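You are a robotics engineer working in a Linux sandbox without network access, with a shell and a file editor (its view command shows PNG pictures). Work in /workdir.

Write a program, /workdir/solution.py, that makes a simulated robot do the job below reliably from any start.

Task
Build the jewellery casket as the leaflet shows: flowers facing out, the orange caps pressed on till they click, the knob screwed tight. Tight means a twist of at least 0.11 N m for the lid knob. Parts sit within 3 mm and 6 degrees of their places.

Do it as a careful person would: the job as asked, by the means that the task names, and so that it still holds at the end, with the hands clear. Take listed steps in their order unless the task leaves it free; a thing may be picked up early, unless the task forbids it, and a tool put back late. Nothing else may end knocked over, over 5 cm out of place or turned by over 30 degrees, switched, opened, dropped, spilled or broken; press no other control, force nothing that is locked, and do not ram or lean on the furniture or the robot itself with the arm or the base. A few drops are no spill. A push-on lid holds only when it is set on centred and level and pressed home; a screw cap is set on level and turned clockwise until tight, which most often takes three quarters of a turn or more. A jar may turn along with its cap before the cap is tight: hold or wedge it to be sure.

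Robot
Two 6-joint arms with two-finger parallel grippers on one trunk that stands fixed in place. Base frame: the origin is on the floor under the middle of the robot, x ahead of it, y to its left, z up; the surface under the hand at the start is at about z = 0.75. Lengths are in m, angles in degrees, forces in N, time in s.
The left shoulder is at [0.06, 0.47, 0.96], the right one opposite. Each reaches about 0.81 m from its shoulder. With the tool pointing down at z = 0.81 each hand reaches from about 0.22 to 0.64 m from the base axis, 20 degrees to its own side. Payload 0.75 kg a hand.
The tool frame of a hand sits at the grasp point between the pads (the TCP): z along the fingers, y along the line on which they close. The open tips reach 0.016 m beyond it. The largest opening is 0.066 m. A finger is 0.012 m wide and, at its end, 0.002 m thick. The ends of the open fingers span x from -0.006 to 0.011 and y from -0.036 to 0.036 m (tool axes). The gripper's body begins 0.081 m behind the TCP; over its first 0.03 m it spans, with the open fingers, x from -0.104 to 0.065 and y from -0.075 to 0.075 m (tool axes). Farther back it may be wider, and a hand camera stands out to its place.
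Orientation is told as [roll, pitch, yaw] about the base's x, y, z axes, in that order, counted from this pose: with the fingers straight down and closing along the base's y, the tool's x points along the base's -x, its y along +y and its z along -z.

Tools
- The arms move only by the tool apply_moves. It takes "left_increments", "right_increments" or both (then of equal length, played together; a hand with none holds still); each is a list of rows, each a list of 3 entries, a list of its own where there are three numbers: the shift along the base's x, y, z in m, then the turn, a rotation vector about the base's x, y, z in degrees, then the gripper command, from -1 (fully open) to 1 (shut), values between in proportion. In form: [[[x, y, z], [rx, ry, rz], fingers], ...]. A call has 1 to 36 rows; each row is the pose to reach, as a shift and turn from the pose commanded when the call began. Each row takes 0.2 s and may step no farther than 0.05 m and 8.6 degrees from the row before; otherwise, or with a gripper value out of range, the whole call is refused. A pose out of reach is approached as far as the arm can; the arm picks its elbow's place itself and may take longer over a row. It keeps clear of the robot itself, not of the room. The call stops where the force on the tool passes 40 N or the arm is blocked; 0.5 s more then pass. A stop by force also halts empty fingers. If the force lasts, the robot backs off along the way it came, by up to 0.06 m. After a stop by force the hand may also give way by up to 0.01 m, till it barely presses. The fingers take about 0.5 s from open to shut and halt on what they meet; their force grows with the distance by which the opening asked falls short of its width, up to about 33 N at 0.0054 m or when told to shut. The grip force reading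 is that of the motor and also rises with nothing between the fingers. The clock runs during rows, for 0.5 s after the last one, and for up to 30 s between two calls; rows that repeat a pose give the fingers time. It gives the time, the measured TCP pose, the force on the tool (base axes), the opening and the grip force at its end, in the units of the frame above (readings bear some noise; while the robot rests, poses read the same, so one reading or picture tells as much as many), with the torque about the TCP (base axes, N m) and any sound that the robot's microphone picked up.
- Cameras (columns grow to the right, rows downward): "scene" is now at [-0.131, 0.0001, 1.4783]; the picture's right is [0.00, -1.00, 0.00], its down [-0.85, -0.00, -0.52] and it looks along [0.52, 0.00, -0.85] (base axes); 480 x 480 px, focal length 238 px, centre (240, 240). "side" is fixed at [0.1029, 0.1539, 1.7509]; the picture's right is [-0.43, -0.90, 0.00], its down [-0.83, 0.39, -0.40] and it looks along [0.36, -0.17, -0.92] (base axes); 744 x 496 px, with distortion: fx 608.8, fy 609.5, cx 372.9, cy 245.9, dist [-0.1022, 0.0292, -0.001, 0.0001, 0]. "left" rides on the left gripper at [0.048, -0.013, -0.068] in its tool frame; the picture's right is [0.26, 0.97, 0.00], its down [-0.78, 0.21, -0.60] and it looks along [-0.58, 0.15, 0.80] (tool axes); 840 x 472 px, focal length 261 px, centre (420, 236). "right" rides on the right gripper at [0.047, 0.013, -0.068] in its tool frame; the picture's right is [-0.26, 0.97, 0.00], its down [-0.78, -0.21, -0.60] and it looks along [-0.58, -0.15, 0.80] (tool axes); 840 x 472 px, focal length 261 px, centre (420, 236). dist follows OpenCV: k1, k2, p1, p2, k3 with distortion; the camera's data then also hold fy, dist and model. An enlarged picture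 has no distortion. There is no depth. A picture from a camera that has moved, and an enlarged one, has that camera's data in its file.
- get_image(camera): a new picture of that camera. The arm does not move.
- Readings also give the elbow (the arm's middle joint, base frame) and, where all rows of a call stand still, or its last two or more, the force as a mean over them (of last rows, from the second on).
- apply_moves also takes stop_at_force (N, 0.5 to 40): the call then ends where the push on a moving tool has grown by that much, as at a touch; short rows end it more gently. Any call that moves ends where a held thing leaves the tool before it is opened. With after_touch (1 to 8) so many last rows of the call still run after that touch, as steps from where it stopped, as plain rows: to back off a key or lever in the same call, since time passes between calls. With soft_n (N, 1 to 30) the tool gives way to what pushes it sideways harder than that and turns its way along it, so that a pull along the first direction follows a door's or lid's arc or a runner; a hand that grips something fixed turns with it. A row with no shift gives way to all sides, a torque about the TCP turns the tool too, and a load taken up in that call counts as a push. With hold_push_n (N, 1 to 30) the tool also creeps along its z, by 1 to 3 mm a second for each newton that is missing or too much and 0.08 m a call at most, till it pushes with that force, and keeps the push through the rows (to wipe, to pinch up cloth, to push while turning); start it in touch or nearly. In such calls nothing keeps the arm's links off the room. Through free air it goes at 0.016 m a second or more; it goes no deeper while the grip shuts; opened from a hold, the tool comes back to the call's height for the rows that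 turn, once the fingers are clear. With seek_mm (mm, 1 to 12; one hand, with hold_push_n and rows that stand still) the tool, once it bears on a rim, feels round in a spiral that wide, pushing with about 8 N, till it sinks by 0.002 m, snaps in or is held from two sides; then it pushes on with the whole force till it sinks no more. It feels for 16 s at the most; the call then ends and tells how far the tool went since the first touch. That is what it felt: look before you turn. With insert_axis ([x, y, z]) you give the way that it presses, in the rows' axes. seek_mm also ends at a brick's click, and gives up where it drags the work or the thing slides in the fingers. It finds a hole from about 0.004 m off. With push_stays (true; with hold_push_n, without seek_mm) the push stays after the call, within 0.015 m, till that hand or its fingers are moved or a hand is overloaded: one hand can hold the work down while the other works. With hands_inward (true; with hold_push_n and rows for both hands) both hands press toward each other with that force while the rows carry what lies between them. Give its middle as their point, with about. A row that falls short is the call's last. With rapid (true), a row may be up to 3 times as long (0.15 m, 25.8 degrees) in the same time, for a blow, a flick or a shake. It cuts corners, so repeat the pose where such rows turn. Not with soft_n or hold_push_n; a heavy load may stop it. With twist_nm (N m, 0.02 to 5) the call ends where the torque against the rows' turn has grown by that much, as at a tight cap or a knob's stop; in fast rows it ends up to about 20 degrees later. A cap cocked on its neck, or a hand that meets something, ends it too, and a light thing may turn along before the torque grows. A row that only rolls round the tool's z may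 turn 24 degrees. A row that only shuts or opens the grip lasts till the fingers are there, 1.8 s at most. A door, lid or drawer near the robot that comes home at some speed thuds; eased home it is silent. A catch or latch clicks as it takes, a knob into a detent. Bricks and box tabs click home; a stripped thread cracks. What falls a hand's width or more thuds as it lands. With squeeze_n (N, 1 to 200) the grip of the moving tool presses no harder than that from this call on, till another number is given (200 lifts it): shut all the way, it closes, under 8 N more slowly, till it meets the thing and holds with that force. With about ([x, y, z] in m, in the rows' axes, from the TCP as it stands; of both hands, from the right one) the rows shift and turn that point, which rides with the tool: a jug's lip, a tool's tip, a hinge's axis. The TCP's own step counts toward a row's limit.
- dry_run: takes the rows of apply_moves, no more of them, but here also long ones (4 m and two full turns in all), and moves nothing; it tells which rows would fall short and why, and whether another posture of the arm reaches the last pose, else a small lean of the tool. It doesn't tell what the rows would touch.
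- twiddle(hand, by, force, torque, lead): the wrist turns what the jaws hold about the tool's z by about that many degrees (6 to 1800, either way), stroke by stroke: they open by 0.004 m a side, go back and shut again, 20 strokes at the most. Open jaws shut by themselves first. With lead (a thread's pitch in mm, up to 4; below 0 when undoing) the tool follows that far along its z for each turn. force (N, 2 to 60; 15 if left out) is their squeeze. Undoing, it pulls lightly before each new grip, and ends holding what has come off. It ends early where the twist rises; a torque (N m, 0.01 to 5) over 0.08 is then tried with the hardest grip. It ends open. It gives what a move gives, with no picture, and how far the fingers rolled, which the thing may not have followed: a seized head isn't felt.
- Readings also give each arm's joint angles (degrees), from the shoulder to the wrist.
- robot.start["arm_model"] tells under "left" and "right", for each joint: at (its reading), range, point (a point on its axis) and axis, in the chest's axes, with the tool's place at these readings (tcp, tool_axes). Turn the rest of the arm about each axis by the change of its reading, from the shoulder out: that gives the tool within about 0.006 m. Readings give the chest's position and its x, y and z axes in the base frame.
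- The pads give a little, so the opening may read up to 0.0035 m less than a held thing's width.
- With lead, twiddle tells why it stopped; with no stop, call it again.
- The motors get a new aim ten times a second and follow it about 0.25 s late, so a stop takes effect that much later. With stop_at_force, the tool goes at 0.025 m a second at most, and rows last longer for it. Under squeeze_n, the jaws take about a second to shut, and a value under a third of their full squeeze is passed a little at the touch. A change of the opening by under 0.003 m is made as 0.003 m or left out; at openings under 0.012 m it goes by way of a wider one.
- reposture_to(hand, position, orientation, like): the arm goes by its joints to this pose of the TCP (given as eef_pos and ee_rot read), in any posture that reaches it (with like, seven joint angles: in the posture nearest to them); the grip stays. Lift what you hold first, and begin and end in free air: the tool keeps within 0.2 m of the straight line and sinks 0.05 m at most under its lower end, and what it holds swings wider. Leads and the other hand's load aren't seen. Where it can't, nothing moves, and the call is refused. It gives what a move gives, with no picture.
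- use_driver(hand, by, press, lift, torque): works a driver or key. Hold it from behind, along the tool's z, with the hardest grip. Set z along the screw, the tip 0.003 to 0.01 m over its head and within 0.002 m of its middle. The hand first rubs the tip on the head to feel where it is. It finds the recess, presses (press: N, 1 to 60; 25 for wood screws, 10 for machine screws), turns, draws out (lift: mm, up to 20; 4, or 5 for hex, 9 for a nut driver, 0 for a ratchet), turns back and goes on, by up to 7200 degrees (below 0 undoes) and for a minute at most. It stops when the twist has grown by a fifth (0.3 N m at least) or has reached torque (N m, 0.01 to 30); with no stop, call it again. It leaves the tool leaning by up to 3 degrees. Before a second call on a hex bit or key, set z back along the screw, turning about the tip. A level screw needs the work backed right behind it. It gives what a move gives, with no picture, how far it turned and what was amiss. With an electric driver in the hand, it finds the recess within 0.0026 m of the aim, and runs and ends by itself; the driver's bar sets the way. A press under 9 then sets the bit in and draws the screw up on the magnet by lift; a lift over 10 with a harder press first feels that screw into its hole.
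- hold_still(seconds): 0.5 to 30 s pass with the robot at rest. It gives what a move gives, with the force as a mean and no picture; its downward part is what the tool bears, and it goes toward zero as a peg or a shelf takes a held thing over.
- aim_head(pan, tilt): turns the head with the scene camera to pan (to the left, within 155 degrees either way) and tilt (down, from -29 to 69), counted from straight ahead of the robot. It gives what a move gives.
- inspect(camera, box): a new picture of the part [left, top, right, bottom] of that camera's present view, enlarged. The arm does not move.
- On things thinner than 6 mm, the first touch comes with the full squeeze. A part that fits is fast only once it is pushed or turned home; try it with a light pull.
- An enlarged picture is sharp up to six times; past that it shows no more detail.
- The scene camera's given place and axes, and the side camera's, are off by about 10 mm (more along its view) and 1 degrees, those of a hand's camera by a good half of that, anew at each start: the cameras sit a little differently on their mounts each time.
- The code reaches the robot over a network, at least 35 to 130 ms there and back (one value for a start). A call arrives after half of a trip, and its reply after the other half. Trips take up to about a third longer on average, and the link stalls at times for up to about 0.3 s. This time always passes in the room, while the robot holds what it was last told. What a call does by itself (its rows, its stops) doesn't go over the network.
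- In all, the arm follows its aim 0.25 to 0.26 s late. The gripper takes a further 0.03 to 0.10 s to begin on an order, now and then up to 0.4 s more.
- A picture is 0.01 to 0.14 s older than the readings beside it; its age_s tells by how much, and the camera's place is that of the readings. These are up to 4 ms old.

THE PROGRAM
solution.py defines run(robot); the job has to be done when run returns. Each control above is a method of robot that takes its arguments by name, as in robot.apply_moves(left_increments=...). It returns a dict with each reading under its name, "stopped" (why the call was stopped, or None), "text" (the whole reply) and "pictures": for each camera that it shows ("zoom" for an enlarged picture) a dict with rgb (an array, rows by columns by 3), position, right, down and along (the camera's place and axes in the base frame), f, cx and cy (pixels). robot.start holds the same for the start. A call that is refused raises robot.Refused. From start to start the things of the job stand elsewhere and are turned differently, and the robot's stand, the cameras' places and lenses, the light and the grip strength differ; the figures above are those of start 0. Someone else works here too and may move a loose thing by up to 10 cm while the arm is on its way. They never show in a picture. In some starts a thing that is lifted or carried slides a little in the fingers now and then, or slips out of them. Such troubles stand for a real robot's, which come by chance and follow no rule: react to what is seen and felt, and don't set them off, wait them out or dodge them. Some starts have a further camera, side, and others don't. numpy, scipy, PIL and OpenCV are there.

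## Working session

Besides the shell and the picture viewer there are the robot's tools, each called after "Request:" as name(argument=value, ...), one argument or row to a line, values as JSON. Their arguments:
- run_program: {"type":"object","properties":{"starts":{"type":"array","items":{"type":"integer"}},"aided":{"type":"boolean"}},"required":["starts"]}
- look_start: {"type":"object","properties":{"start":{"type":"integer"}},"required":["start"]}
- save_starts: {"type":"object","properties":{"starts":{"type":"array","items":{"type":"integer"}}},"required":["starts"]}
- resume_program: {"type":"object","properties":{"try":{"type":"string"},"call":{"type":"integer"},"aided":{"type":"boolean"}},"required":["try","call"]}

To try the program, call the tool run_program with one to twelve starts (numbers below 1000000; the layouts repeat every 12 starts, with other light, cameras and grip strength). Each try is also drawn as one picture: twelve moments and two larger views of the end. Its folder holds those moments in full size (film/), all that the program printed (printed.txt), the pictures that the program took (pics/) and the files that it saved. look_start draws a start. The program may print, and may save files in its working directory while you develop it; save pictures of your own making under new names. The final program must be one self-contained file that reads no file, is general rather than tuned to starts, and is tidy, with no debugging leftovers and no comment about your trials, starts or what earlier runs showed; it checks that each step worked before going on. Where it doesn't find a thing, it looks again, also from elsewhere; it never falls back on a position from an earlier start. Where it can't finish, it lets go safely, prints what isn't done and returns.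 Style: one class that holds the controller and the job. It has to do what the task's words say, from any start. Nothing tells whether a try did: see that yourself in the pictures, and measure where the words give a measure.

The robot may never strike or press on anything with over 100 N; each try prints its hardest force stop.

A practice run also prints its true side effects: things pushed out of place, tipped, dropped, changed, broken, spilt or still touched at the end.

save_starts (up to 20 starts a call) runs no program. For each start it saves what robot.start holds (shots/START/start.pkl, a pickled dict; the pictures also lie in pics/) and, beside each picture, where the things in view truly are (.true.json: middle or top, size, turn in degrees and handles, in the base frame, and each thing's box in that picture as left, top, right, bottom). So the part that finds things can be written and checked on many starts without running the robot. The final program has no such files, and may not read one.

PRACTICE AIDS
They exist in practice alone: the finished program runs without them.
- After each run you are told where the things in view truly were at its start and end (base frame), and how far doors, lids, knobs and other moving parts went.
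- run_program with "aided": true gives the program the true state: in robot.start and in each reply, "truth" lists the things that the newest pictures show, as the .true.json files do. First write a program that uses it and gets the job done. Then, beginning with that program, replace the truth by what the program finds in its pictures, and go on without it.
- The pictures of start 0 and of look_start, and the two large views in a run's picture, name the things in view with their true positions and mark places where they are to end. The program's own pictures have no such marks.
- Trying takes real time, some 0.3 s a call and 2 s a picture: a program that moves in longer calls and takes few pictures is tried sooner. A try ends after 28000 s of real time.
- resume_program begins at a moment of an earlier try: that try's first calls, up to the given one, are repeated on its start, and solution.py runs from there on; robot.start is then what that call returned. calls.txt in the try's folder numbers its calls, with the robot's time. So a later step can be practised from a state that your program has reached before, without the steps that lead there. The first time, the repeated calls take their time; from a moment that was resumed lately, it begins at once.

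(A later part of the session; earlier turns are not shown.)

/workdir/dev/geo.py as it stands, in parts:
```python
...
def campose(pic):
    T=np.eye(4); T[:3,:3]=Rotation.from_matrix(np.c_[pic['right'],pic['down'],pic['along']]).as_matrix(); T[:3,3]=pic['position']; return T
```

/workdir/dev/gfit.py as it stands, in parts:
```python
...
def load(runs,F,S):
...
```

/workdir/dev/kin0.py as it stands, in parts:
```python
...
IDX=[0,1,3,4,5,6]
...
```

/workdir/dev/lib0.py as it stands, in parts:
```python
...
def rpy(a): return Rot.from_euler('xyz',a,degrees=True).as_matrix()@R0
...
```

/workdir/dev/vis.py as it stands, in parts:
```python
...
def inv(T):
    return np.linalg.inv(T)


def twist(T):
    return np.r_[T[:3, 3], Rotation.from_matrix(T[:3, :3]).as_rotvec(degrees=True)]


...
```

```bash
cd /workdir; cat dev/vis.py dev/geo.py
```

```text
import numpy as np, cv2
from types import SimpleNamespace as Bag
from scipy.spatial.transform import Rotation

MM = 1e-3
GREY, WALNUT, WOOD, BLUE, GREEN = (140, 142, 140), (150, 103, 78), (205, 175, 128), (50, 45, 130), (55, 140, 70)
RED, ORANGE, YELLOW, BRASS, BLACK = (195, 35, 50), (225, 80, 45), (215, 200, 55), (130, 105, 40), (42, 42, 42)
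OPPONENT = np.array([[0.15, 0.15, 0.15], [1, -1, 0], [0, 0.8, -0.8]])


def pose(p=(0, 0, 0), turn=(0, 0, 0)):
    T = np.eye(4)
    T[:3, :3] = Rotation.from_rotvec(turn, degrees=True).as_matrix()
    T[:3, 3] = p
    return T


def inv(T):
    return np.linalg.inv(T)


def twist(T):
    return np.r_[T[:3, 3], Rotation.from_matrix(T[:3, :3]).as_rotvec(degrees=True)]


def carry(T, points):
    return np.asarray(points) @ T[:3, :3].T + T[:3, 3]


def adjoint(T):
    R, (x, y, z) = T[:3, :3], T[:3, 3]
    cross = np.array([[0, -z, y], [z, 0, -x], [-y, x, 0]])
    return np.block([[R, np.radians(cross @ R)], [np.zeros((3, 3)), R]])


def spread(shift, turn, T=np.eye(4)):
    A = adjoint(T)
    return A @ np.diag(np.r_[np.ones(3) * shift, np.ones(3) * turn] ** 2) @ A.T


def prism(outline, low, high, colour, doubt, faces=None, bevel=0.5):
    """A convex upright solid from its anticlockwise outline, in mm."""
    o = np.asarray(outline, float) * MM
    n = len(o)
    corners = np.vstack([np.c_[o, np.full(n, low * MM)], np.c_[o, np.full(n, high * MM)]])
    side = np.roll(o, -1, 0) - o
    normals = np.c_[side[:, 1], -side[:, 0], np.zeros(n)] / np.linalg.norm(side, axis=1)[:, None]
    normals = np.vstack([normals, [0, 0, -1], [0, 0, 1]])
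    offsets = np.r_[(normals[:n, :2] * o).sum(1), -low * MM, high * MM]
    i, j = np.arange(n), (np.arange(n) + 1) % n
    edges = np.vstack([np.c_[i, j, i, np.full(n, n)], np.c_[i + n, j + n, i, np.full(n, n + 1)], np.c_[j, j + n, i, j]])
    colours = np.tile(np.array(colour, float), (n + 2, 1))
    for face, paint in (faces or {}).items():
        colours[face] = paint
    return Bag(corners=corners, normals=normals, offsets=offsets, edges=edges, colours=colours, doubt=doubt * MM, round=False, bevel=bevel * MM)


def box(xs, ys, zs, colour, doubt, faces=None, bevel=0.5):
    (x0, x1), (y0, y1) = sorted(xs), sorted(ys)
    return prism([(x0, y1), (x0, y0), (x1, y0), (x1, y1)], *zs, colour, doubt, faces, bevel)


def hull(points, colour, doubt, smooth=True):
    from scipy.spatial import ConvexHull
    h = ConvexHull(np.asarray(points, float) * MM)
    planes, face = np.unique(h.equations.round(6), axis=0, return_inverse=True)
    edges = [(s[(k + 1) % 3], s[(k + 2) % 3], face[i], face[j]) for i, s in enumerate(h.simplices)
             for k, j in enumerate(h.neighbors[i]) if face[i] < face[j]]
    return Bag(corners=h.points, normals=planes[:, :3], offsets=-planes[:, 3], edges=np.array(edges),
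               colours=np.tile(np.array(colour, float), (len(planes), 1)), doubt=doubt * MM, round=smooth, bevel=0)


def lathe(profile, colour, doubt, sides=24):
    a = np.arange(sides) * 2 * np.pi / sides
    return hull([(r * np.cos(t), r * np.sin(t), z) for r, z in profile for t in a], colour, doubt)


def moved(solids, T):
    out = []
    for s in solids:
        normals = s.normals @ T[:3, :3].T
        out.append(Bag(**{**vars(s), 'corners': carry(T, s.corners), 'normals': normals, 'offsets': s.offsets + normals @ T[:3, 3]}))
    return out


def project(view, points):
    return points[..., :2] / np.maximum(points[..., 2:], 1e-3) * view.f + view.c


def cast(view, solids, pixels, up):
    """Depth, solid, face and expected colour of what lies at each pixel; the solids are in camera axes."""
    rays = np.c_[(pixels - view.c) / view.f, np.ones(len(pixels))]
    depth, which, face = np.full(len(rays), np.inf), np.full(len(rays), -1), np.zeros(len(rays), int)
    colour = np.tile(np.array(GREY, float), (len(rays), 1))
    for k, s in enumerate(solids):
        if s.corners[:, 2].min() > 1e-3:
            uv = project(view, s.corners)
            near = np.flatnonzero(((pixels >= uv.min(0)) & (pixels <= uv.max(0))).all(1))
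        else:
            near = np.arange(len(rays))
        slope = rays[near] @ s.normals.T
        with np.errstate(divide='ignore', invalid='ignore'):
            t = s.offsets / slope
        entries = np.where(slope < 0, t, -np.inf)
        entry = entries.max(1, initial=-np.inf)
        hit = (entry < np.where(slope > 0, t, np.inf).min(1, initial=np.inf)) & (entry > 0) & (entry < depth[near])
        if hit.any():
            at, f = near[hit], entries[hit].argmax(1)
            depth[at], which[at], face[at] = entry[hit], k, f
            shade = 0.9 if s.round else 0.6 + 0.4 * (s.normals[f] @ up)[:, None]
            colour[at] = s.colours[f] * shade
    return depth, which, face, colour


def outline(view, solids, others, up, spacing=7):
    """Points on the edges that the solids should show, with the step in colour expected across each."""
    size = np.array(view.image.shape[1::-1])
    rows = []
    for k, s in enumerate(solids):
        front = s.offsets[s.edges[:, 2:]] < 0
        for e in np.flatnonzero(front[:, 0] != front[:, 1] if s.round else front.any(1)):
            a, b = s.corners[s.edges[e, :2]]
            if max(a[2], b[2]) < 0.012:
                continue
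            t0, t1 = (np.clip((0.012 - a[2]) / (b[2] - a[2] + 1e-12), 0, 1),) * 2
            t0, t1 = (t0 if a[2] < 0.012 else 0), (t1 if b[2] < 0.012 else 1)
            ends = a + np.outer([t0, t1], b - a)
            ua, ub = project(view, ends)
            length = np.linalg.norm(ub - ua)
            if length < (0.5 if s.round else 4) or (np.maximum(ua, ub) < 0).any() or (np.minimum(ua, ub) > size).any():
                continue
            n = int(np.clip(length / spacing, 1, 400))
            w = (np.arange(n) + 0.5) / n
            t = t0 + (t1 - t0) * w * ends[0, 2] / (w * ends[0, 2] + (1 - w) * ends[1, 2])
            normal = np.array([ua[1] - ub[1], ub[0] - ua[0]]) / length
            both = s.normals[s.edges[e, 2:]].sum(0)
            out = both if front[e].all() else np.cross(a, b) * np.sign(np.cross(a, b) @ both)
            inset = out / np.linalg.norm(out) - both * 2 / (both @ both)
            rows.append(np.c_[a + np.outer(t, b - a), np.tile([*normal, k, e, *s.edges[e, 2:], s.doubt, s.round], (n, 1)), t, np.tile([*inset, s.bevel], (n, 1))])
    rows = np.vstack(rows) if rows else np.zeros((0, 16))
    uv = project(view, rows[:, :3])
    keep = ((uv > 3) & (uv < size - 4)).all(1)
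    rows, uv = rows[keep], uv[keep]
    scene = solids + others
    sides = [cast(view, scene, uv + sign * 1.2 * rows[:, 3:5], up) for sign in (-1, 1)]
    own = [(which == rows[:, 5]) & ((face == rows[:, 7]) | (face == rows[:, 8]) | (rows[:, 10] > 0)) for _, which, face, _ in sides]
    clear = [o | (depth > rows[:, 2] - 0.002 - 6 * rows[:, 2] / view.f) for o, (depth, *_) in zip(own, sides)]
    step = (sides[1][3] - sides[0][3]) @ OPPONENT.T
    strength = np.linalg.norm(step, axis=1)
    keep = (own[0] | own[1]) & clear[0] & clear[1] & (strength > 8)
    rows = rows[keep]
    return Bag(points=rows[:, :3] + rows[:, 12:15] * rows[:, 15:], inset=rows[:, 12:15], normals=rows[:, 3:5], solid=rows[:, 5].astype(int), edge=rows[:, 6].astype(int), t=rows[:, 11],
               doubt=rows[:, 9], round=rows[:, 10] > 0, step=step[keep] / strength[keep, None], strength=strength[keep],
               unknown=(np.minimum(sides[0][1], sides[1][1]) < 0)[keep])


def make_view(pic):
    return Bag(image=pic['rgb'].astype(np.float32), f=float(pic['f']), c=np.array([pic['cx'], pic['cy']], float) - 0.5, cache={})


def balance(view, solids, up):
    size = view.image.shape[1::-1]
    grid = np.stack(np.meshgrid(np.arange(8, size[0], 16), np.arange(8, size[1], 16)), -1).reshape(-1, 2)
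    colour = cast(view, solids, grid.astype(float), up)
    on = (colour[1] >= 0) & (np.abs(colour[3] - GREY).max(1) < 1)
    seen = view.image[grid[on, 1], grid[on, 0]]
    seen = seen[(seen.min(1) > 0.6 * seen.max(1)) & (seen.max(1) > 60)]
    gain = np.array(GREY) / np.median(seen, 0) if len(seen) > 10 else np.ones(3)
    view.colours = (view.image * gain) @ OPPONENT.T.astype(np.float32)
    view.colours = view.colours.astype(np.float32)
    view.gain = gain
    view.cache = {}


def gradients(view, blur):
    if blur not in view.cache:
        soft = cv2.GaussianBlur(view.colours, (0, 0), blur)
        view.cache[blur] = [cv2.Sobel(soft, cv2.CV_32F, *d, ksize=1) * (1.25 * blur) for d in ((1, 0), (0, 1))]
    return view.cache[blur]


def response(view, marks, pixels, blur):
    """How well the step in colour at each pixel (marks by places by 2) agrees with the expected one."""
    pixels = pixels.astype(np.float32)
    gx, gy = (cv2.remap(g, pixels, None, cv2.INTER_LINEAR) for g in gradients(view, blur))
    across = gx * marks.normals[:, None, :1] + gy * marks.normals[:, None, 1:]
    along = gy * marks.normals[:, None, :1] - gx * marks.normals[:, None, 1:]
    good = (across * marks.step[:, None]).sum(2)
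    wrong = np.sqrt(np.maximum((across ** 2).sum(2) - good ** 2, 0) + (along ** 2).sum(2))
    return good, wrong


def jacobian(view, points, T):
    """Pixel shift of points (camera axes) per twist of the body at pose T."""
    x, y, z = points.T
    lens = np.zeros((len(z), 2, 3))
    lens[:, 0, 0] = lens[:, 1, 1] = view.f / z
    lens[:, 0, 2], lens[:, 1, 2] = -view.f * x / z ** 2, -view.f * y / z ** 2
    shift = lens @ T[:3, :3]
    return np.concatenate([shift, np.radians(np.cross(carry(inv(T), points)[:, None], shift))], 2)


def coarse(view, marks, T, cov, rng):
    """Searches the spread cov about T for the pose whose edges best meet the picture's."""
    pick = rng.permutation(len(marks.points))[:350]
    marks = Bag(**{k: v[pick] for k, v in vars(marks).items()})
    uv, J = project(view, marks.points), jacobian(view, marks.points, T)
    mean, now, weight = np.zeros(6), cov, np.linalg.inv(cov)
    for _ in range(8):
        reach = np.sqrt(np.median(np.einsum('nai,ij,naj->n', J, now, J)) / 2)
        if reach < 1.5:
            break
        blur = min((1.5, 2.5, 4, 6), key=lambda b: abs(b - reach / 3))
        tries = mean + rng.standard_normal((700, 6)) @ np.linalg.cholesky(now).T * 1.2
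        good, wrong = response(view, marks, uv[:, None] + np.einsum('nai,ki->nka', J, tries), blur)
        score = np.clip((good - 0.5 * wrong) / (0.5 * marks.strength[:, None]), 0, 1).mean(0)
        score -= 0.001 * np.einsum('ki,ij,kj->k', tries, weight, tries)
        best = tries[np.argsort(-score)[:30]]
        share = np.linspace(1, 0.1, 30) ** 2
        mean = share @ best / share.sum()
        now = np.cov(best.T, aweights=share) + 0.1 * now
    return T @ pose(mean[:3], mean[3:])


def match(view, marks, reach, blur):
    """The offsets across each mark at which the picture shows the expected step, three to a mark at most."""
    steps = np.linspace(-reach, reach, 2 * int(np.ceil(reach / (0.5 * blur))) + 1)
    pixels = project(view, marks.points)[:, None] + steps[None, :, None] * marks.normals[:, None]
    good, wrong = response(view, marks, pixels, blur)
    a, b, c = good[:, :-2], good[:, 1:-1], good[:, 2:]
    peak = (b > a) & (b >= c) & (b > 0.15 * marks.strength[:, None] + 1) & (b > 0.8 * wrong[:, 1:-1])
    offsets = steps[1:-1] + (steps[1] - steps[0]) * 0.5 * (a - c) / np.minimum(a - 2 * b + c, -1e-6)
    merit = np.where(peak, np.minimum(b / (0.6 * marks.strength[:, None]), 1), 0)
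    order = np.argsort(-np.where(peak, b, 0), 1)[:, :3]
    return np.take_along_axis(offsets, order, 1), np.take_along_axis(merit, order, 1)


def fit(view, solids, T0, cov, others, up, rng=np.random.default_rng(0)):
    """The pose in camera axes of a body that is expected at T0, with spread cov."""
    weight = np.linalg.inv(cov)
    T = T0
    marks = outline(view, moved(solids, T), others, up)
    if len(marks.points) < 8:
        return Bag(T=T0, cov=cov, info=np.zeros((6, 6)), share=0, count=0, marks=marks)
    T = coarse(view, marks, T, cov, rng)
    scale = max(1.0, view.f / 520)
    for reach, blur, width in ((10, 1.5, 4), (5, 1.5, 2), (3.5, 1.0, 1.2)):
        marks = outline(view, moved(solids, T), others, up)
        if len(marks.points) < 8:
            return Bag(T=T0, cov=cov, info=np.zeros((6, 6)), share=0, count=0, marks=marks)
        offsets, merit = match(view, marks, reach * scale, round(blur * scale ** 0.7, 1))
        J = np.einsum('na,nai->ni', marks.normals, jacobian(view, marks.points, T))
        doubt = marks.doubt * view.f / marks.points[:, 2]
        key = marks.solid * 10000 + np.where(marks.round, np.arctan2(*marks.normals.T) // 0.5 + 10, marks.edge)
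        _, group, count = np.unique(key, return_inverse=True, return_counts=True)
        variance = 0.5 ** 2 + count[group] * (0.15 ** 2 + doubt ** 2)
        drift, step = twist(inv(T0) @ T), np.zeros(6)
        for tight in (2, 1.5, 1.2, 1, 1, 1):
            miss = offsets - (J @ step)[:, None]
            trust = merit / (1 + miss ** 2 / ((tight * width * scale ** 0.5) ** 2 / 2 + doubt[:, None] ** 2)) ** 2
            best = np.arange(len(J)), trust.argmax(1)
            w = trust[best] / variance
            info = J.T @ (J * w[:, None])
            step = np.linalg.solve(info + weight, J.T @ (w * offsets[best]) - weight @ drift)
        T = T @ pose(step[:3], step[3:])
    marks.offset, marks.miss, marks.trust, marks.w, marks.J = offsets[best], miss[best], trust[best], w, J
    found = trust[best] > 0.2
    return Bag(T=T, cov=np.linalg.inv(info + weight), info=info, share=found.mean(), count=found.sum(), marks=marks)


def draw(view, fits, k=1):
    im = cv2.resize(np.clip(view.image * getattr(view, 'gain', 1), 0, 255).astype(np.uint8), None, fx=k, fy=k, interpolation=cv2.INTER_CUBIC)
    for m in fits:
        uv = project(view, m.points)
        for i, p in enumerate(uv):
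            ok = getattr(m, 'trust', np.zeros(len(uv)))[i] > 0.2
            if hasattr(m, 'miss'): p = p + m.normals[i] * (m.offset[i] - m.miss[i])
            cv2.circle(im, tuple(np.round(((p + 0.5) * k - 0.5) * 16).astype(int)), 18, (0, 255, 0) if ok else (255, 0, 255), -1, cv2.LINE_AA, 4)
    return im
from vis import *
G=dict(bx=62,by=87,bz=10,top=61,gx=46,gy=71,ox=58,oy=83,lipx=53,lipy=78,lix=47,liy=72,ix=42,iy=67,
  pegx=50,pegy=75,pegr=2.55,pegr2=1.5,pegz1=66.7,pegz=68.8,
  r_in=3,r_out=7,r_h=15,r_mid=16,r_a=34,r_b=62,
  j_len=20,j_gap=1.5,j_w=6.3,j_h=4.5,k_long=35,k_short=35,k_in=3,k_out=9,k_h=9.6,
  LP=70.4,SP=45.4,PH=50.8,PT=2.5,LD=71.5,SD=46.4,DH=41.8,DT=2.5,slot=3.05,slot_y=25,slot_z=21,board_t=8,b_base=1.6,b_post=.4,b_rail=.5,b_jig=.5,b_plate=.4)
def frame(g=G,d=0.1):
    g=Bag(**g); out=[box((-g.bx,g.bx),(-g.by,g.by),(0,g.bz),WALNUT,d,None,g.b_base)]
    for sx in (-1,1):
        for sy in (-1,1):
            for xs,ys in (((g.gx,g.ox),(g.gy,g.oy)),((g.ix,g.lix),(g.iy,g.liy)),((g.lipx,g.ox),(g.iy,g.gy)),((g.ix,g.gx),(g.lipy,g.oy))):
                out.append(box(np.multiply(xs,sx),np.multiply(ys,sy),(g.bz,g.top),WALNUT,d,None,g.b_post))
            out+=moved([lathe([(g.pegr,g.top),(g.pegr,g.pegz1),(g.pegr2,g.pegz)],WOOD,d,12)],pose(np.array([g.pegx*sx,g.pegy*sy,0])*MM))
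        for ys in ((-g.r_mid,g.r_mid),(g.r_a,g.r_b),(-g.r_b,-g.r_a)):
            out.append(box((sx*g.r_in,sx*g.r_out),ys,(g.bz,g.r_h),WALNUT,d,None,g.b_rail))
    return out
RACKS=[('LP',15,225),('LP',70,225),('LD',-40,225),('SP',10,-175),('SP',70,-175),('SD',10,-300),('SD',70,-300)]
def plate(kind,g=G,d=0.7):
    L=g[kind]; g=Bag(**g)
    if kind[1]=='P': return [box((-g.PT,g.PT),(-L,L),(0,g.PH),WOOD,d,{0:BLUE if kind=='LP' else GREEN},g.b_plate)]
    x=(-g.DT,g.DT)
    if kind=='LD': return [box(x,(-L,L),(0,g.slot_z),WOOD,d,None,g.b_plate)]+[box(x,ys,(g.slot_z,g.DH),WOOD,d,None,g.b_plate) for ys in ((-L,-g.slot_y-g.slot),(-g.slot_y+g.slot,g.slot_y-g.slot),(g.slot_y+g.slot,L))]
    return [box(x,(-L,L),(g.slot_z,g.DH),WOOD,d,None,g.b_plate)]+[box(x,ys,(0,g.slot_z),WOOD,d,None,g.b_plate) for ys in ((-L,-g.slot),(g.slot,L))]
def board(g=G,d=0.7):
    g=Bag(**g); out=[box((-200,110),(-370,370),(-g.board_t,0),GREY,d)]
    for s in (-1,1):
        out.append(box((s*(g.bx+g.j_gap),s*(g.bx+g.j_gap+g.j_w)),(-g.j_len,g.j_len),(0,g.j_h),WOOD,d,None,g.b_jig))
        out.append(box((-g.j_len,g.j_len),(s*(g.by+g.j_gap),s*(g.by+g.j_gap+g.j_w)),(0,g.j_h),WOOD,d,None,g.b_jig))
        for kind,x,y in RACKS:
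            L=g.k_long if kind[0]=='L' else g.k_short
            out.append(box((x+s*g.k_in,x+s*g.k_out),(y-L,y+L),(0,g.k_h),WOOD,d,None,g.b_jig))
    return out
def scene(g=G,d=(0.1,0.7,0.7)):
    out=frame(g,d[0])+board(g,d[1])
    for kind,x,y in RACKS: out+=moved(plate(kind,g,d[2]),pose(np.array([x,y,0])*MM))
    return out
def campose(pic):
    T=np.eye(4); T[:3,:3]=Rotation.from_matrix(np.c_[pic['right'],pic['down'],pic['along']]).as_matrix(); T[:3,3]=pic['position']; return T
```

```bash
cd /workdir; cat dev/kin0.py dev/lib0.py dev/t2.py dev/sheet.py; cat solution.py
```

```text
import numpy as np, pickle
from scipy.spatial.transform import Rotation as Rot
from lib0 import *
IDX=[0,1,3,4,5,6]
class Kin:
    def __init__(s,start,h):
        m=start['arm_model'][h]
        s.at=np.array(m['at'])[IDX]; s.pt=np.array(m['point'])[IDX]+start['chest position']; ax=np.array(m['axis'])[IDX]
        s.ax=ax/np.linalg.norm(ax,axis=1)[:,None]; s.tcp=np.array(m['tcp'])+start['chest position']
        s.R=Rot.from_matrix(np.array(m['tool_axes']).T).as_matrix(); s.rng=np.array(m['range'])[IDX]
    def fk(s,q,jac=False):
        R=np.eye(3);t=np.zeros(3);A=[];P=[]
        for j in range(6):
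            A.append(R@s.ax[j]);P.append(R@s.pt[j]+t)
            Rj=rv(s.ax[j]*(q[j]-s.at[j]))
            t=t+R@(s.pt[j]-Rj@s.pt[j]);R=R@Rj
        p=R@s.tcp+t
        if not jac: return p,R@s.R
        A=np.array(A);P=np.array(P)
        return p,R@s.R,np.vstack([np.cross(A,p-P).T*np.pi/180,A.T]),P
    def ik(s,p,R,q):
        q=np.array(q,float)
        for i in range(30):
            p0,Rc,J,P=s.fk(q,True)
            e=np.r_[p-p0,Rot.from_matrix(R@Rc.T).as_rotvec(degrees=True)]
            dq=np.linalg.solve(J,e); q+=dq*min(1,15/np.abs(dq).max())
            if np.abs(dq).max()<1e-5: break
        return q
def precise_q(k,r,h):
    from scipy.optimize import least_squares
    q0=np.array(r[h+'_joint angles'])[IDX]
    def res(q):
        p,R,J,P=k.fk(q,True)
        return np.r_[(q-q0)/0.1,(p-r[h+'_eef_pos'])/1e-4,(P[2]-r[h+'_elbow'])/1e-4,Rot.from_matrix(R@rpy(r[h+'_ee_rot']).T).as_rotvec(degrees=True)/0.1]
    return least_squares(res,q0,diff_step=1e-4).x
class KinX(Kin):
    def __init__(s,start,h):
        sg=1 if h=='left' else -1
        s.at=np.zeros(6); o=np.array([0.06,0.47*sg,0.0])+start['chest position']
        s.pt=o+np.array([[0,0,0],[0,0,0],[0.05955,0,0.3],[0.05955,0,0.5],[0.05955,0,0.6],[0.05955,0,0.7]])
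        s.ax=np.array([[0,0,-sg],[0,1,0],[0,1,0],[0,0,-sg],[0,1,0],[0,0,-sg]],float)
        s.tcp=o+[0.05955,0,0.7998]; s.R=np.eye(3); s.rng=np.array(start['arm_model'][h]['range'])[IDX]
def torpy(R): return Rot.from_matrix(R@R0).as_euler('xyz',degrees=True).tolist()
import numpy as np, pickle, time
from scipy.spatial.transform import Rotation as Rot
R0=np.diag([-1.,1,-1])
def rpy(a): return Rot.from_euler('xyz',a,degrees=True).as_matrix()@R0
def rv(v): return Rot.from_rotvec(v,degrees=True).as_matrix()
class D:
    def __init__(s,robot):
        s.robot=robot; s.r=robot.start; s.g={'left':-1,'right':-1}; s.log=[]; s.pics=[]; s.f=open('log.txt','w')
    def p(s,*a): print(*a,file=s.f,flush=True)
    def call(s,name,**k):
        t=time.time()
        r=getattr(s.robot,name)(**k)
        if 'left_eef_pos' in r: s.r=r
        s.log.append((name,k,{a:b for a,b in r.items() if a!='pictures'},time.time()-t))
        return r
    def pose(s,h): return np.array(s.r[h+'_eef_pos']),rpy(s.r[h+'_ee_rot'])
    def rel(s,h,d,r=(0,0,0),g=None,n=None,hold=0,**k):
        if g is not None: s.g[h]=g
        d=np.array(d,float); r=np.array(r,float)
        n=n or int(max(1,np.ceil(np.linalg.norm(d)/0.03),np.ceil(np.linalg.norm(r)/7)))
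        rows=[[(d*min(i+1,n)/n).tolist(),(r*min(i+1,n)/n).tolist(),s.g[h]] for i in range(n+hold)]
        return s.call('apply_moves',**{h+'_increments':rows},**k)
    def go(s,h,p,R,it=2,**k):
        for i in range(it):
            p0,Rc=s.pose(h)
            r=s.rel(h,np.array(p)-p0,Rot.from_matrix(R@Rc.T).as_rotvec(degrees=True),hold=2,**k)
        return r
    def shot(s,cam,tag,box=None):
        r=s.call('get_image',camera=cam) if box is None else s.call('inspect',camera=cam,box=box)
        pic=list(r['pictures'].values())[0]
        s.pics.append(dict(pic,tag=tag,cam=cam,box=box,state={a:b for a,b in s.r.items() if a not in('pictures','text')},truth=r.get('truth')))
        return pic
    def save(s):
        pickle.dump({'log':s.log,'pics':s.pics},open('data.pkl','wb'))
def proj(pic,P):
    q=np.atleast_2d(P)-pic['position']
    z=q@pic['along']
    return np.stack([pic['cx']+pic['f']*(q@pic['right'])/z,pic['cy']+pic['f']*(q@pic['down'])/z],-1)
def zoom_at(d,cam,pic,P,k,tag):
    u,v=proj(pic,P)[0]; H,W=pic['rgb'].shape[:2]
    w,h=W/k,H/k
    l=int(np.clip(u-w/2,0,W-w)); t=int(np.clip(v-h/2,0,H-h))
    return d.shot(cam,tag,[l,t,int(l+w),int(t+h)])
from geo import *
import pickle,time,sys
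from kin0 import KinX,IDX
np.set_printoptions(precision=2,suppress=True,linewidth=200)
MOUNT={}
for h,sg in (('left',1),('right',-1)):
    M=np.eye(4); c=np.array([0.048,-0.013*sg,-0.068]); 
    st=pickle.load(open('../shots/0/start.pkl','rb')); k=KinX(st,h); m=st['arm_model'][h]
    T=np.eye(4); T[:3,:3]=Rotation.from_matrix(np.array(m['tool_axes']).T).as_matrix(); T[:3,3]=np.array(m['tcp'])+st['chest position']
    MOUNT[h]=inv(T)@campose(st['pictures'][h])
if __name__=='__main__':
  print(MOUNT)
  S=scene(d=(0.1,0.5,0.5))
  for run,F in (('007_start5',[0.436,0.1,0.758]),('007_start7',[0.436,0.15,0.758])):
    F=pose(F); out=[]; D=pickle.load(open(f'../runs/{run}/data.pkl','rb'))
    first=None
    for p in D['pics']:
        v=make_view(p); T0=inv(campose(p))@F; h=p['cam']
        balance(v,moved(S,T0),T0[:3,2])
        r=fit(v,S,T0,spread(0.008,3,inv(T0)),[],T0[:3,2])
        k=KinX(st,h); q0=np.array(p['state'][h+'_joint angles'])[IDX]
        Tr=campose(p)@inv(MOUNT[h]); Tt=F@inv(r.T)@inv(MOUNT[h])
        qr=k.ik(Tr[:3,3],Tr[:3,:3],q0); qt=k.ik(Tt[:3,3],Tt[:3,:3],q0)
        out.append(dict(tag=p['tag'],h=h,T=F@inv(r.T),Tr=campose(p),qr=qr,qt=qt,q0=q0,cov=r.cov,share=r.share,state=p['state']))
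        if p['tag']=='s':
            if first is None: first=(p['qc'],qr,qt); print('e0',p['qc']-qr)
            print('%5.2f'%(p['qc']-first[0]).sum(),'read',qr-first[1],'true',qt-first[2])
        else: print(p['tag'],twist(inv(campose(p))@F@inv(r.T))*[1e3,1e3,1e3,1,1,1],round(r.share,2),r.count,qr-q0)
    pickle.dump(out,open(f'/tmp/{run}.pkl','wb'))
import sys,pickle
from PIL import Image, ImageDraw
def sheet(ims,out,cols=2,labels=None,scale=1):
    ims=[Image.fromarray(i) if not isinstance(i,Image.Image) else i for i in ims]
    if scale!=1: ims=[i.resize((int(i.width*scale),int(i.height*scale)),Image.LANCZOS) for i in ims]
    w=max(i.width for i in ims);h=max(i.height for i in ims)
    W=Image.new('RGB',(w*cols,h*((len(ims)+cols-1)//cols)))
    dr=ImageDraw.Draw(W)
    for k,i in enumerate(ims):
        W.paste(i,((k%cols)*w,(k//cols)*h))
        if labels: dr.text(((k%cols)*w+4,(k//cols)*h+4),str(labels[k]),fill=(255,255,0))
    W.save(out)
if __name__=='__main__':
    d=pickle.load(open(sys.argv[1]+'/data.pkl','rb'))
    tags=sys.argv[2].split(',') if len(sys.argv)>2 and sys.argv[2]!='all' else None
    ps=[p for p in d['pics'] if tags is None or p['tag'] in tags]
    sheet([p['rgb'] for p in ps],'/tmp/s.png',cols=int(sys.argv[3]) if len(sys.argv)>3 else 2,labels=[p['tag'] for p in ps],scale=float(sys.argv[4]) if len(sys.argv)>4 else 1)
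import sys, os
sys.path.insert(0,'/workdir/dev')
from kin0 import *
def run(robot):
    d=D(robot); rng=np.random.default_rng(1)
    F=[np.array(t['centre']) for t in robot.start['truth'] if t['name']=='casket frame'][0]; F[2]=0.758
    K={h:KinX(robot.start,h) for h in ('left','right')}
    def to(h,p,R):
        try: return d.call('reposture_to',hand=h,position=list(map(float,p)),orientation=torpy(R))
        except robot.Refused as e: d.p('refused',h,p,e)
    to('right',[0.27,-0.4,0.98],rpy([0,0,0]))
    for h,sg in (('left',1),('right',-1)):
        c=F+([0,0.1,0] if h=='left' else [0,-0.22,0])
        to(h,c+[-0.07,0,0.14],rpy([0,0,0]))
        for g in (-1,-0.3,0.4,0.85,1):
            d.rel(h,[0,0,0],g=g,hold=2); d.shot(h,'%s_g%s'%(h,g))
        d.rel(h,[0,0,0],g=-1,hold=2)
        for k,(off,lean,yaw) in enumerate([([-0.03,0,0.16],[0,0,0],90),([-0.03,0,0.16],[0,0,0],-90),([0,-0.03*sg,0.14],[-30*sg,0,0],90*sg),([0,-0.05*sg,0.14],[-30*sg,0,0],-90*sg),
              ([0,0,0.14],[0,-30,0],0),([-0.03,0,0.14],[0,-25,0],179),([-0.03,0.12*sg,0.15],[0,0,0],45*sg),([-0.12,0.05*sg,0.2],[0,0,0],0),([0.03,0.08*sg,0.14],[20*sg,0,0],-90*sg)]):
            if to(h,c+off,rv(lean)@rpy([0,0,yaw])): d.shot(h,'%s_p%d'%(h,k))
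        if h=='left': to('left',[0.27,0.45,0.98],rpy([0,0,0]))
    to('right',[0.27,-0.4,0.98],rpy([0,0,0]))
    h='left'; p=F+[0.0,0.0,0.13]; R=rv([-15,0,0])@rpy([0,0,-90]); r=to(h,p,R)
    qc=K[h].ik(p,R,np.array(r[h+'_joint angles'])[IDX]); cur=(p,R); E=np.eye(6)
    seq=[0*E[0]]+[s*E[j] for j in ((5,4) if F[1]<0.15 else (0,3)) for s in [0.15]*8+[-0.15]*10+[0.15]*2]
    for s in seq:
        qc=qc+s; p,R=K[h].fk(qc)
        d.call('apply_moves',left_increments=[[(p-cur[0]).tolist(),Rot.from_matrix(R@cur[1].T).as_rotvec(degrees=True).tolist(),-1]]*2); cur=(p,R)
        d.shot(h,'s'); d.pics[-1]['qc']=qc.copy()
    d.save()
```

View /workdir/start0/pics/000_side.png

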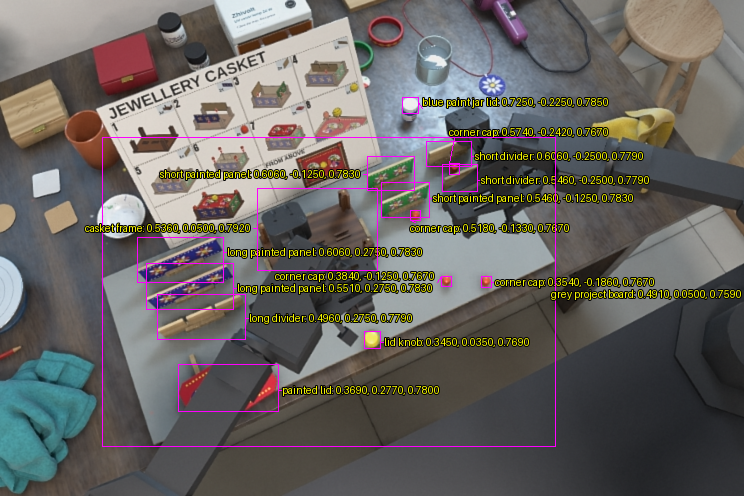

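View /workdir/start0/pics/000_scene.png

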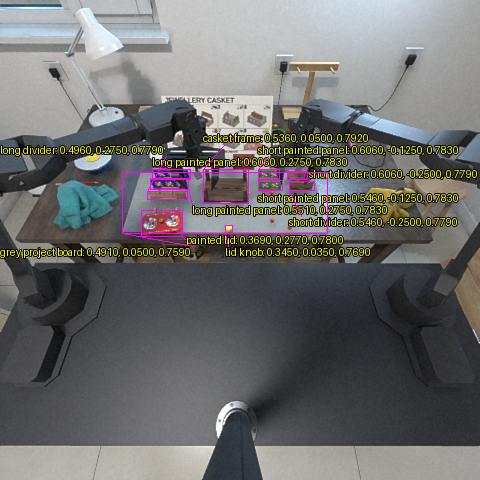

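```bash
cd /workdir; python3 dev/sheet.py runs/007_start5 left_g-1,left_g0.4,left_g0.85,left_g1,right_g-1,right_g0.85 2 1; cat shots/0/pics/*scene.true.json | head -150
```

```text
{"time_s": 0.0, "things": [{"name": "long painted panel", "centre": [0.606, 0.275, 0.783], "size": [0.141, 0.005, 0.051], "yaw": -90.0, "tilt": 0, "foot_top_z": [0.758, 0.809], "box": [152, 169, 190, 179]}, {"name": "long painted panel", "centre": [0.551, 0.275, 0.783], "size": [0.141, 0.005, 0.051], "yaw": -90.0, "tilt": 0, "foot_top_z": [0.758, 0.809], "box": [150, 178, 188, 189]}, {"name": "short painted panel", "centre": [0.606, -0.125, 0.783], "size": [0.091, 0.005, 0.051], "yaw": -90.0, "tilt": 0, "foot_top_z": [0.758, 0.809], "box": [258, 169, 279, 179]}, {"name": "short painted panel", "centre": [0.546, -0.125, 0.783], "size": [0.091, 0.005, 0.051], "yaw": -90.0, "tilt": 0, "foot_top_z": [0.758, 0.809], "box": [258, 180, 282, 190]}, {"name": "long divider", "centre": [0.496, 0.275, 0.779], "size": [0.143, 0.005, 0.042], "yaw": -90.0, "tilt": 0, "foot_top_z": [0.758, 0.8], "box": [147, 191, 187, 199]}, {"name": "short divider", "centre": [0.606, -0.25, 0.779], "size": [0.093, 0.005, 0.042], "yaw": -90.0, "tilt": 0, "foot_top_z": [0.758, 0.8], "box": [287, 171, 307, 179]}, {"name": "short divider", "centre": [0.546, -0.25, 0.779], "size": [0.093, 0.005, 0.042], "yaw": -90.0, "tilt": 0, "foot_top_z": [0.758, 0.8], "box": [289, 181, 314, 190]}, {"name": "painted lid", "centre": [0.369, 0.277, 0.78], "size": [0.143, 0.093, 0.025], "yaw": 99.0, "tilt": 0, "foot_top_z": [0.768, 0.793], "box": [141, 210, 182, 236]}, {"name": "corner cap", "centre": [0.518, -0.133, 0.767], "size": [0.016, 0.016, 0.018], "yaw": 121.0, "tilt": 0, "foot_top_z": [0.758, 0.776]}, {"name": "corner cap", "centre": [0.354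, -0.186, 0.767], "size": [0.016, 0.016, 0.018], "yaw": -172.0, "tilt": 0, "foot_top_z": [0.758, 0.776]}, {"name": "corner cap", "centre": [0.384, -0.125, 0.767], "size": [0.016, 0.016, 0.018], "yaw": 76.0, "tilt": 0, "foot_top_z": [0.758, 0.776]}, {"name": "corner cap", "centre": [0.574, -0.242, 0.767], "size": [0.016, 0.016, 0.018], "yaw": 154.0, "tilt": 0, "foot_top_z": [0.758, 0.776]}, {"name": "lid knob", "centre": [0.345, 0.035, 0.769], "size": [0.026, 0.026, 0.022], "yaw": -127.0, "tilt": 0, "foot_top_z": [0.758, 0.78], "box": [225, 225, 232, 233]}, {"name": "grey project board", "centre": [0.491, 0.05, 0.759], "size": [0.74, 0.31, 0.018], "yaw": -90.0, "tilt": 0, "foot_top_z": [0.75, 0.768], "box": [122, 172, 327, 233]}, {"name": "casket frame", "centre": [0.536, 0.05, 0.792], "size": [0.174, 0.124, 0.069], "yaw": -90.0, "tilt": 0, "foot_top_z": [0.758, 0.827], "box": [203, 169, 248, 203]}, {"name": "blue paint jar lid", "centre": [0.725, -0.225, 0.785], "size": [0.03, 0.03, 0.01], "yaw": -80.0, "tilt": 0, "foot_top_z": [0.78, 0.79]}]}
```

View /tmp/s.png

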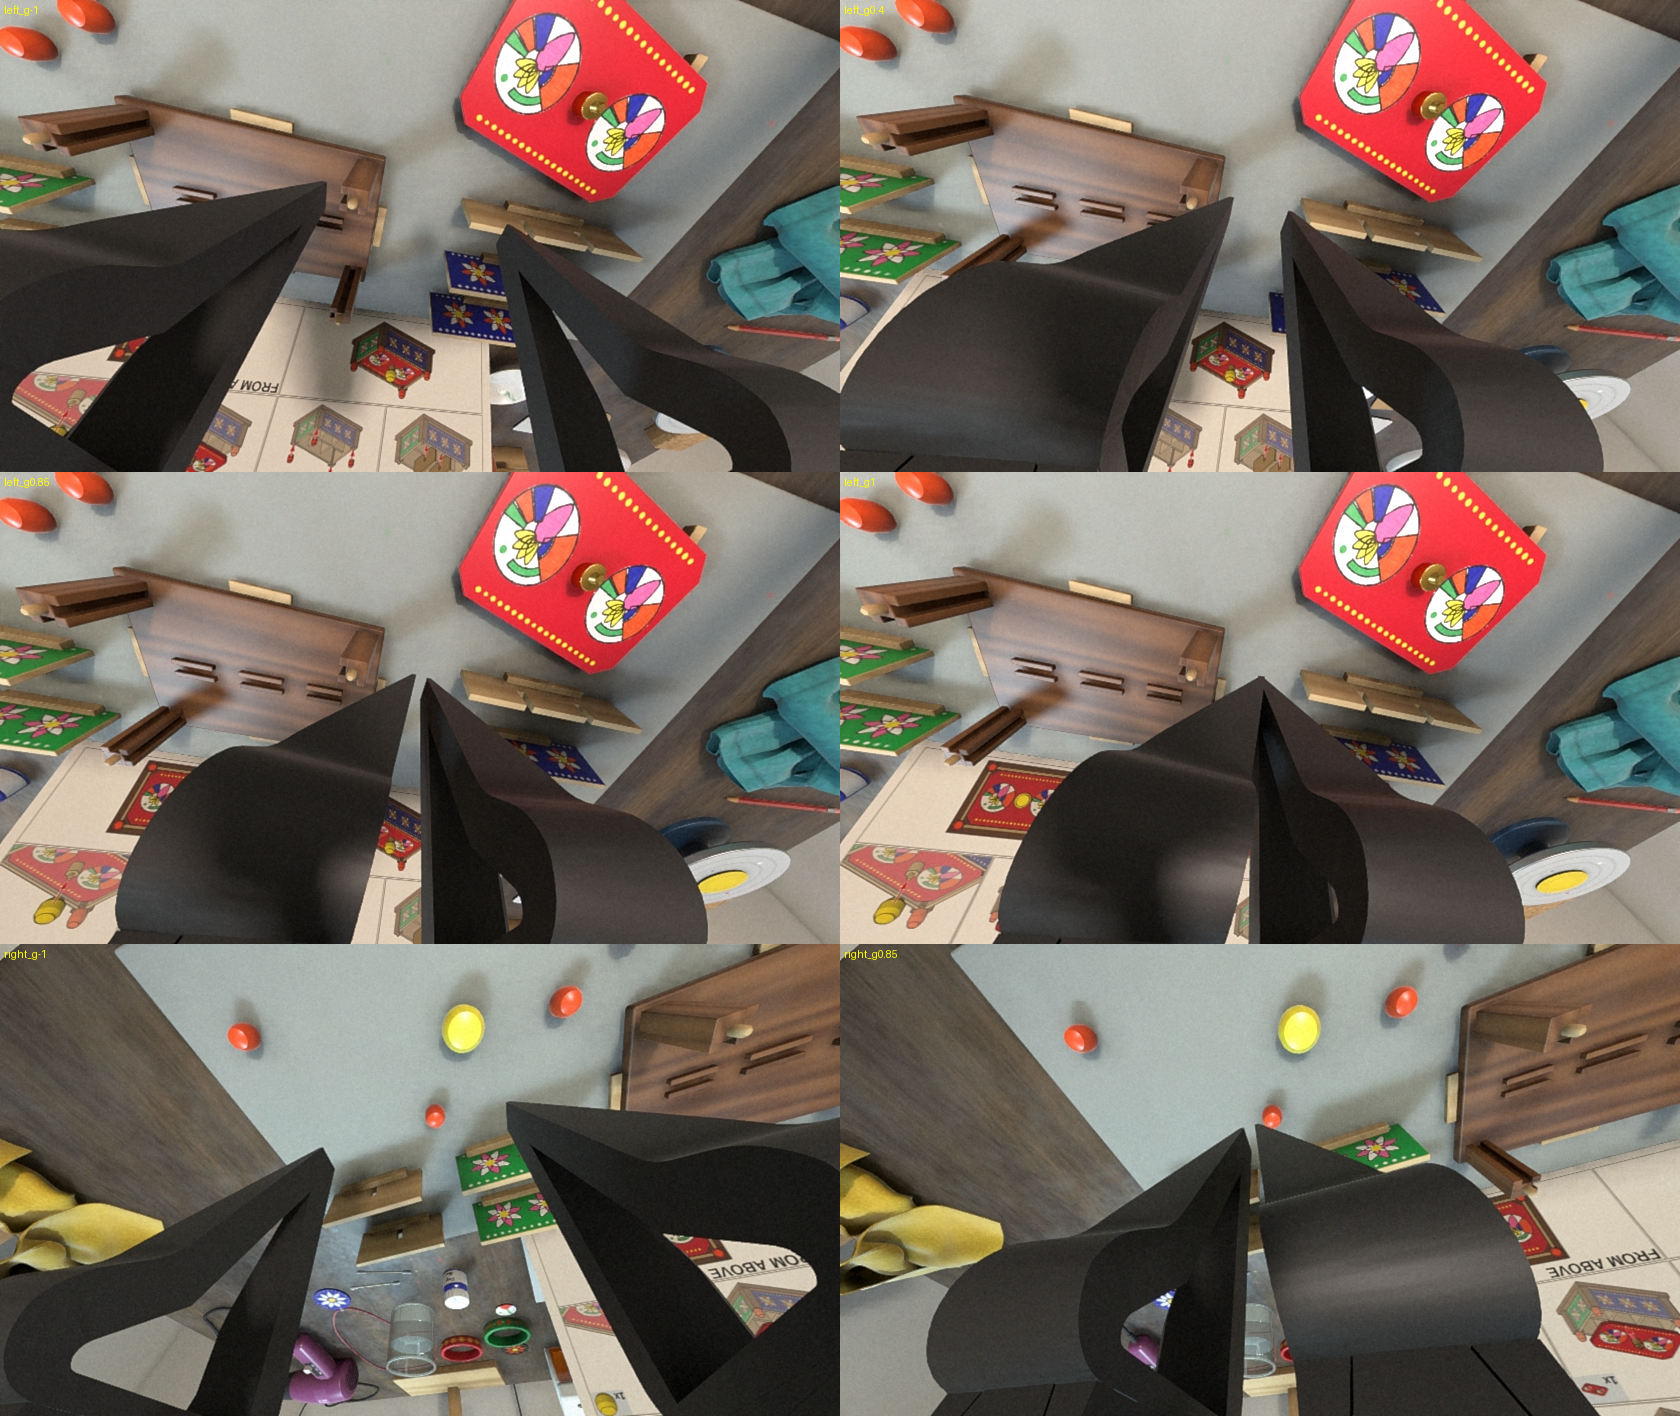

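```bash
cd /workdir/dev; cat > t3.py <<'EOF'
from geo import *
import pickle
from kin0 import KinX,IDX,rpy
from scipy.optimize import least_squares
np.set_printoptions(precision=2,suppress=True,linewidth=200)
st=pickle.load(open('../shots/0/start.pkl','rb'))
# reported mount per start
for n in range(12):
    s=pickle.load(open(f'../shots/{n}/start.pkl','rb'))
    o=[]
    for h in ('left','right'):
        T=np.eye(4); T[:3,:3]=rpy(s[h+'_ee_rot']); T[:3,3]=s[h+'_eef_pos']
        M=inv(T)@campose(s['pictures'][h]); o+=[twist(M)*[1e3,1e3,1e3,1,1,1],round(s['pictures'][h]['f'],1)]
    p=s['pictures']['scene']
    print(n,*o,p['position'],round(p['f'],1),s['chest position'],'side' in s['pictures'])
EOF
python3 t3.py; ls /tmp/*.pkl; python3 -c "
import pickle
s=pickle.load(open('../shots/3/start.pkl','rb'));print(s.keys());print(s['arm_model']['left']['range']);print({k:v for k,v in s['pictures']['left'].items() if k!='rgb'})"
```

```text
0 [ 49.47 -12.58 -67.61 -31.34 -24.09  72.42] 260.9 [ 47.36  14.6  -67.22 -25.78 -33.44 100.79] 260.9 [-0.13  0.    1.48] 237.6 [0.0001, 0.0, 0.9599] True
1 [ 46.27 -13.47 -67.65 -31.19 -23.96  72.45] 260.9 [ 48.93  11.02 -67.02 -25.65 -33.34 100.77] 260.9 [-0.11  0.02  1.5 ] 248.3 [0.0, -0.0, 0.9599] True
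2 [ 47.47 -11.46 -67.43 -31.16 -24.03  72.48] 260.9 [ 45.85  12.32 -67.07 -25.71 -33.43 100.82] 260.9 [-0.12  0.02  1.49] 204.9 [-0.0001, -0.0, 0.96] True
3 [ 48.17 -11.23 -67.74 -31.14 -23.96  72.42] 260.9 [ 45.75  13.84 -67.48 -25.66 -33.27 100.8 ] 260.9 [-0.13  0.02  1.48] 216.3 [-0.0002, 0.0002, 0.9601] True
4 [ 46.69 -13.58 -67.47 -31.14 -23.98  72.52] 260.9 [ 49.37  12.1  -67.18 -25.63 -33.35 100.89] 260.9 [-0.12  0.01  1.5 ] 205.5 [-0.0, -0.0, 0.96] True
5 [ 47.93 -11.06 -67.59 -31.04 -24.02  72.32] 260.9 [ 45.87  13.08 -67.15 -25.68 -33.4  100.69] 260.9 [-0.13  0.    1.48] 189.0 [-0.0, 0.0, 0.9598] True
6 [ 46.65 -13.37 -67.52 -31.24 -23.84  72.58] 260.9 [ 48.66  11.42 -66.85 -25.64 -33.32 100.95] 260.9 [-0.13  0.01  1.48] 194.7 [-0.0, 0.0, 0.9599] True
7 [ 47.43 -13.71 -67.55 -31.17 -23.96  72.39] 260.9 [ 49.19  13.01 -67.1  -25.69 -33.4  100.75] 260.9 [-0.12  0.02  1.49] 226.4 [-0.0001, 0.0001, 0.96] True
8 [ 48.65 -12.58 -67.6  -31.16 -23.87  72.37] 260.9 [ 47.39  14.21 -67.12 -25.69 -33.24 100.73] 260.9 [-0.14 -0.    1.47] 215.4 [0.0, 0.0, 0.9601] True
9 [ 46.77 -13.59 -67.62 -31.15 -23.96  72.53] 260.9 [ 48.85  11.63 -67.22 -25.64 -33.31 100.84] 260.9 [-0.11  0.    1.5 ] 243.7 [-0.0001, -0.0, 0.96] True
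10 [ 46.62 -13.27 -67.29 -31.2  -23.85  72.47] 260.9 [ 48.53  11.8  -67.05 -25.69 -33.27 100.84] 260.9 [-0.13  0.02  1.48] 216.5 [-0.0, 0.0002, 0.9602] True
11 [ 46.17 -12.98 -67.44 -31.2  -24.    72.48] 260.9 [ 48.33  10.83 -67.21 -25.78 -33.39 100.85] 260.9 [-0.11 -0.01  1.5 ] 189.4 [-0.0, -0.0, 0.96] True
/tmp/007_start5.pkl
/tmp/007_start7.pkl
/tmp/sysid.pkl
dict_keys(['stopped', 'text', 'clock', 'left_eef_pos', 'left_ee_rot', 'left_ft_force', 'left_moment', 'left_finger_gap', 'left_grasp_force', 'left_joint angles', 'left_elbow', 'right_eef_pos', 'right_ee_rot', 'right_ft_force', 'right_moment', 'right_finger_gap', 'right_grasp_force', 'right_joint angles', 'right_elbow', 'chest position', 'chest axes', 'head pan, tilt', 'pictures', 'arm_model'])
[[-175.0, 175.0], [-104.0, 70.0], [0.0, 0.0], [2.0, 178.0], [-175.0, 175.0], [-105.0, 126.0], [-175.0, 175.0]]
{'position': array([0.2931, 0.2313, 1.1323]), 'right': array([-0.2545,  0.967 ,  0.0073]), 'down': array([0.7814, 0.2013, 0.5907]), 'along': array([ 0.5698,  0.156 , -0.8068]), 'f': 260.9, 'cx': 420.0, 'cy': 236.0, 'age_s': 0.046}
```

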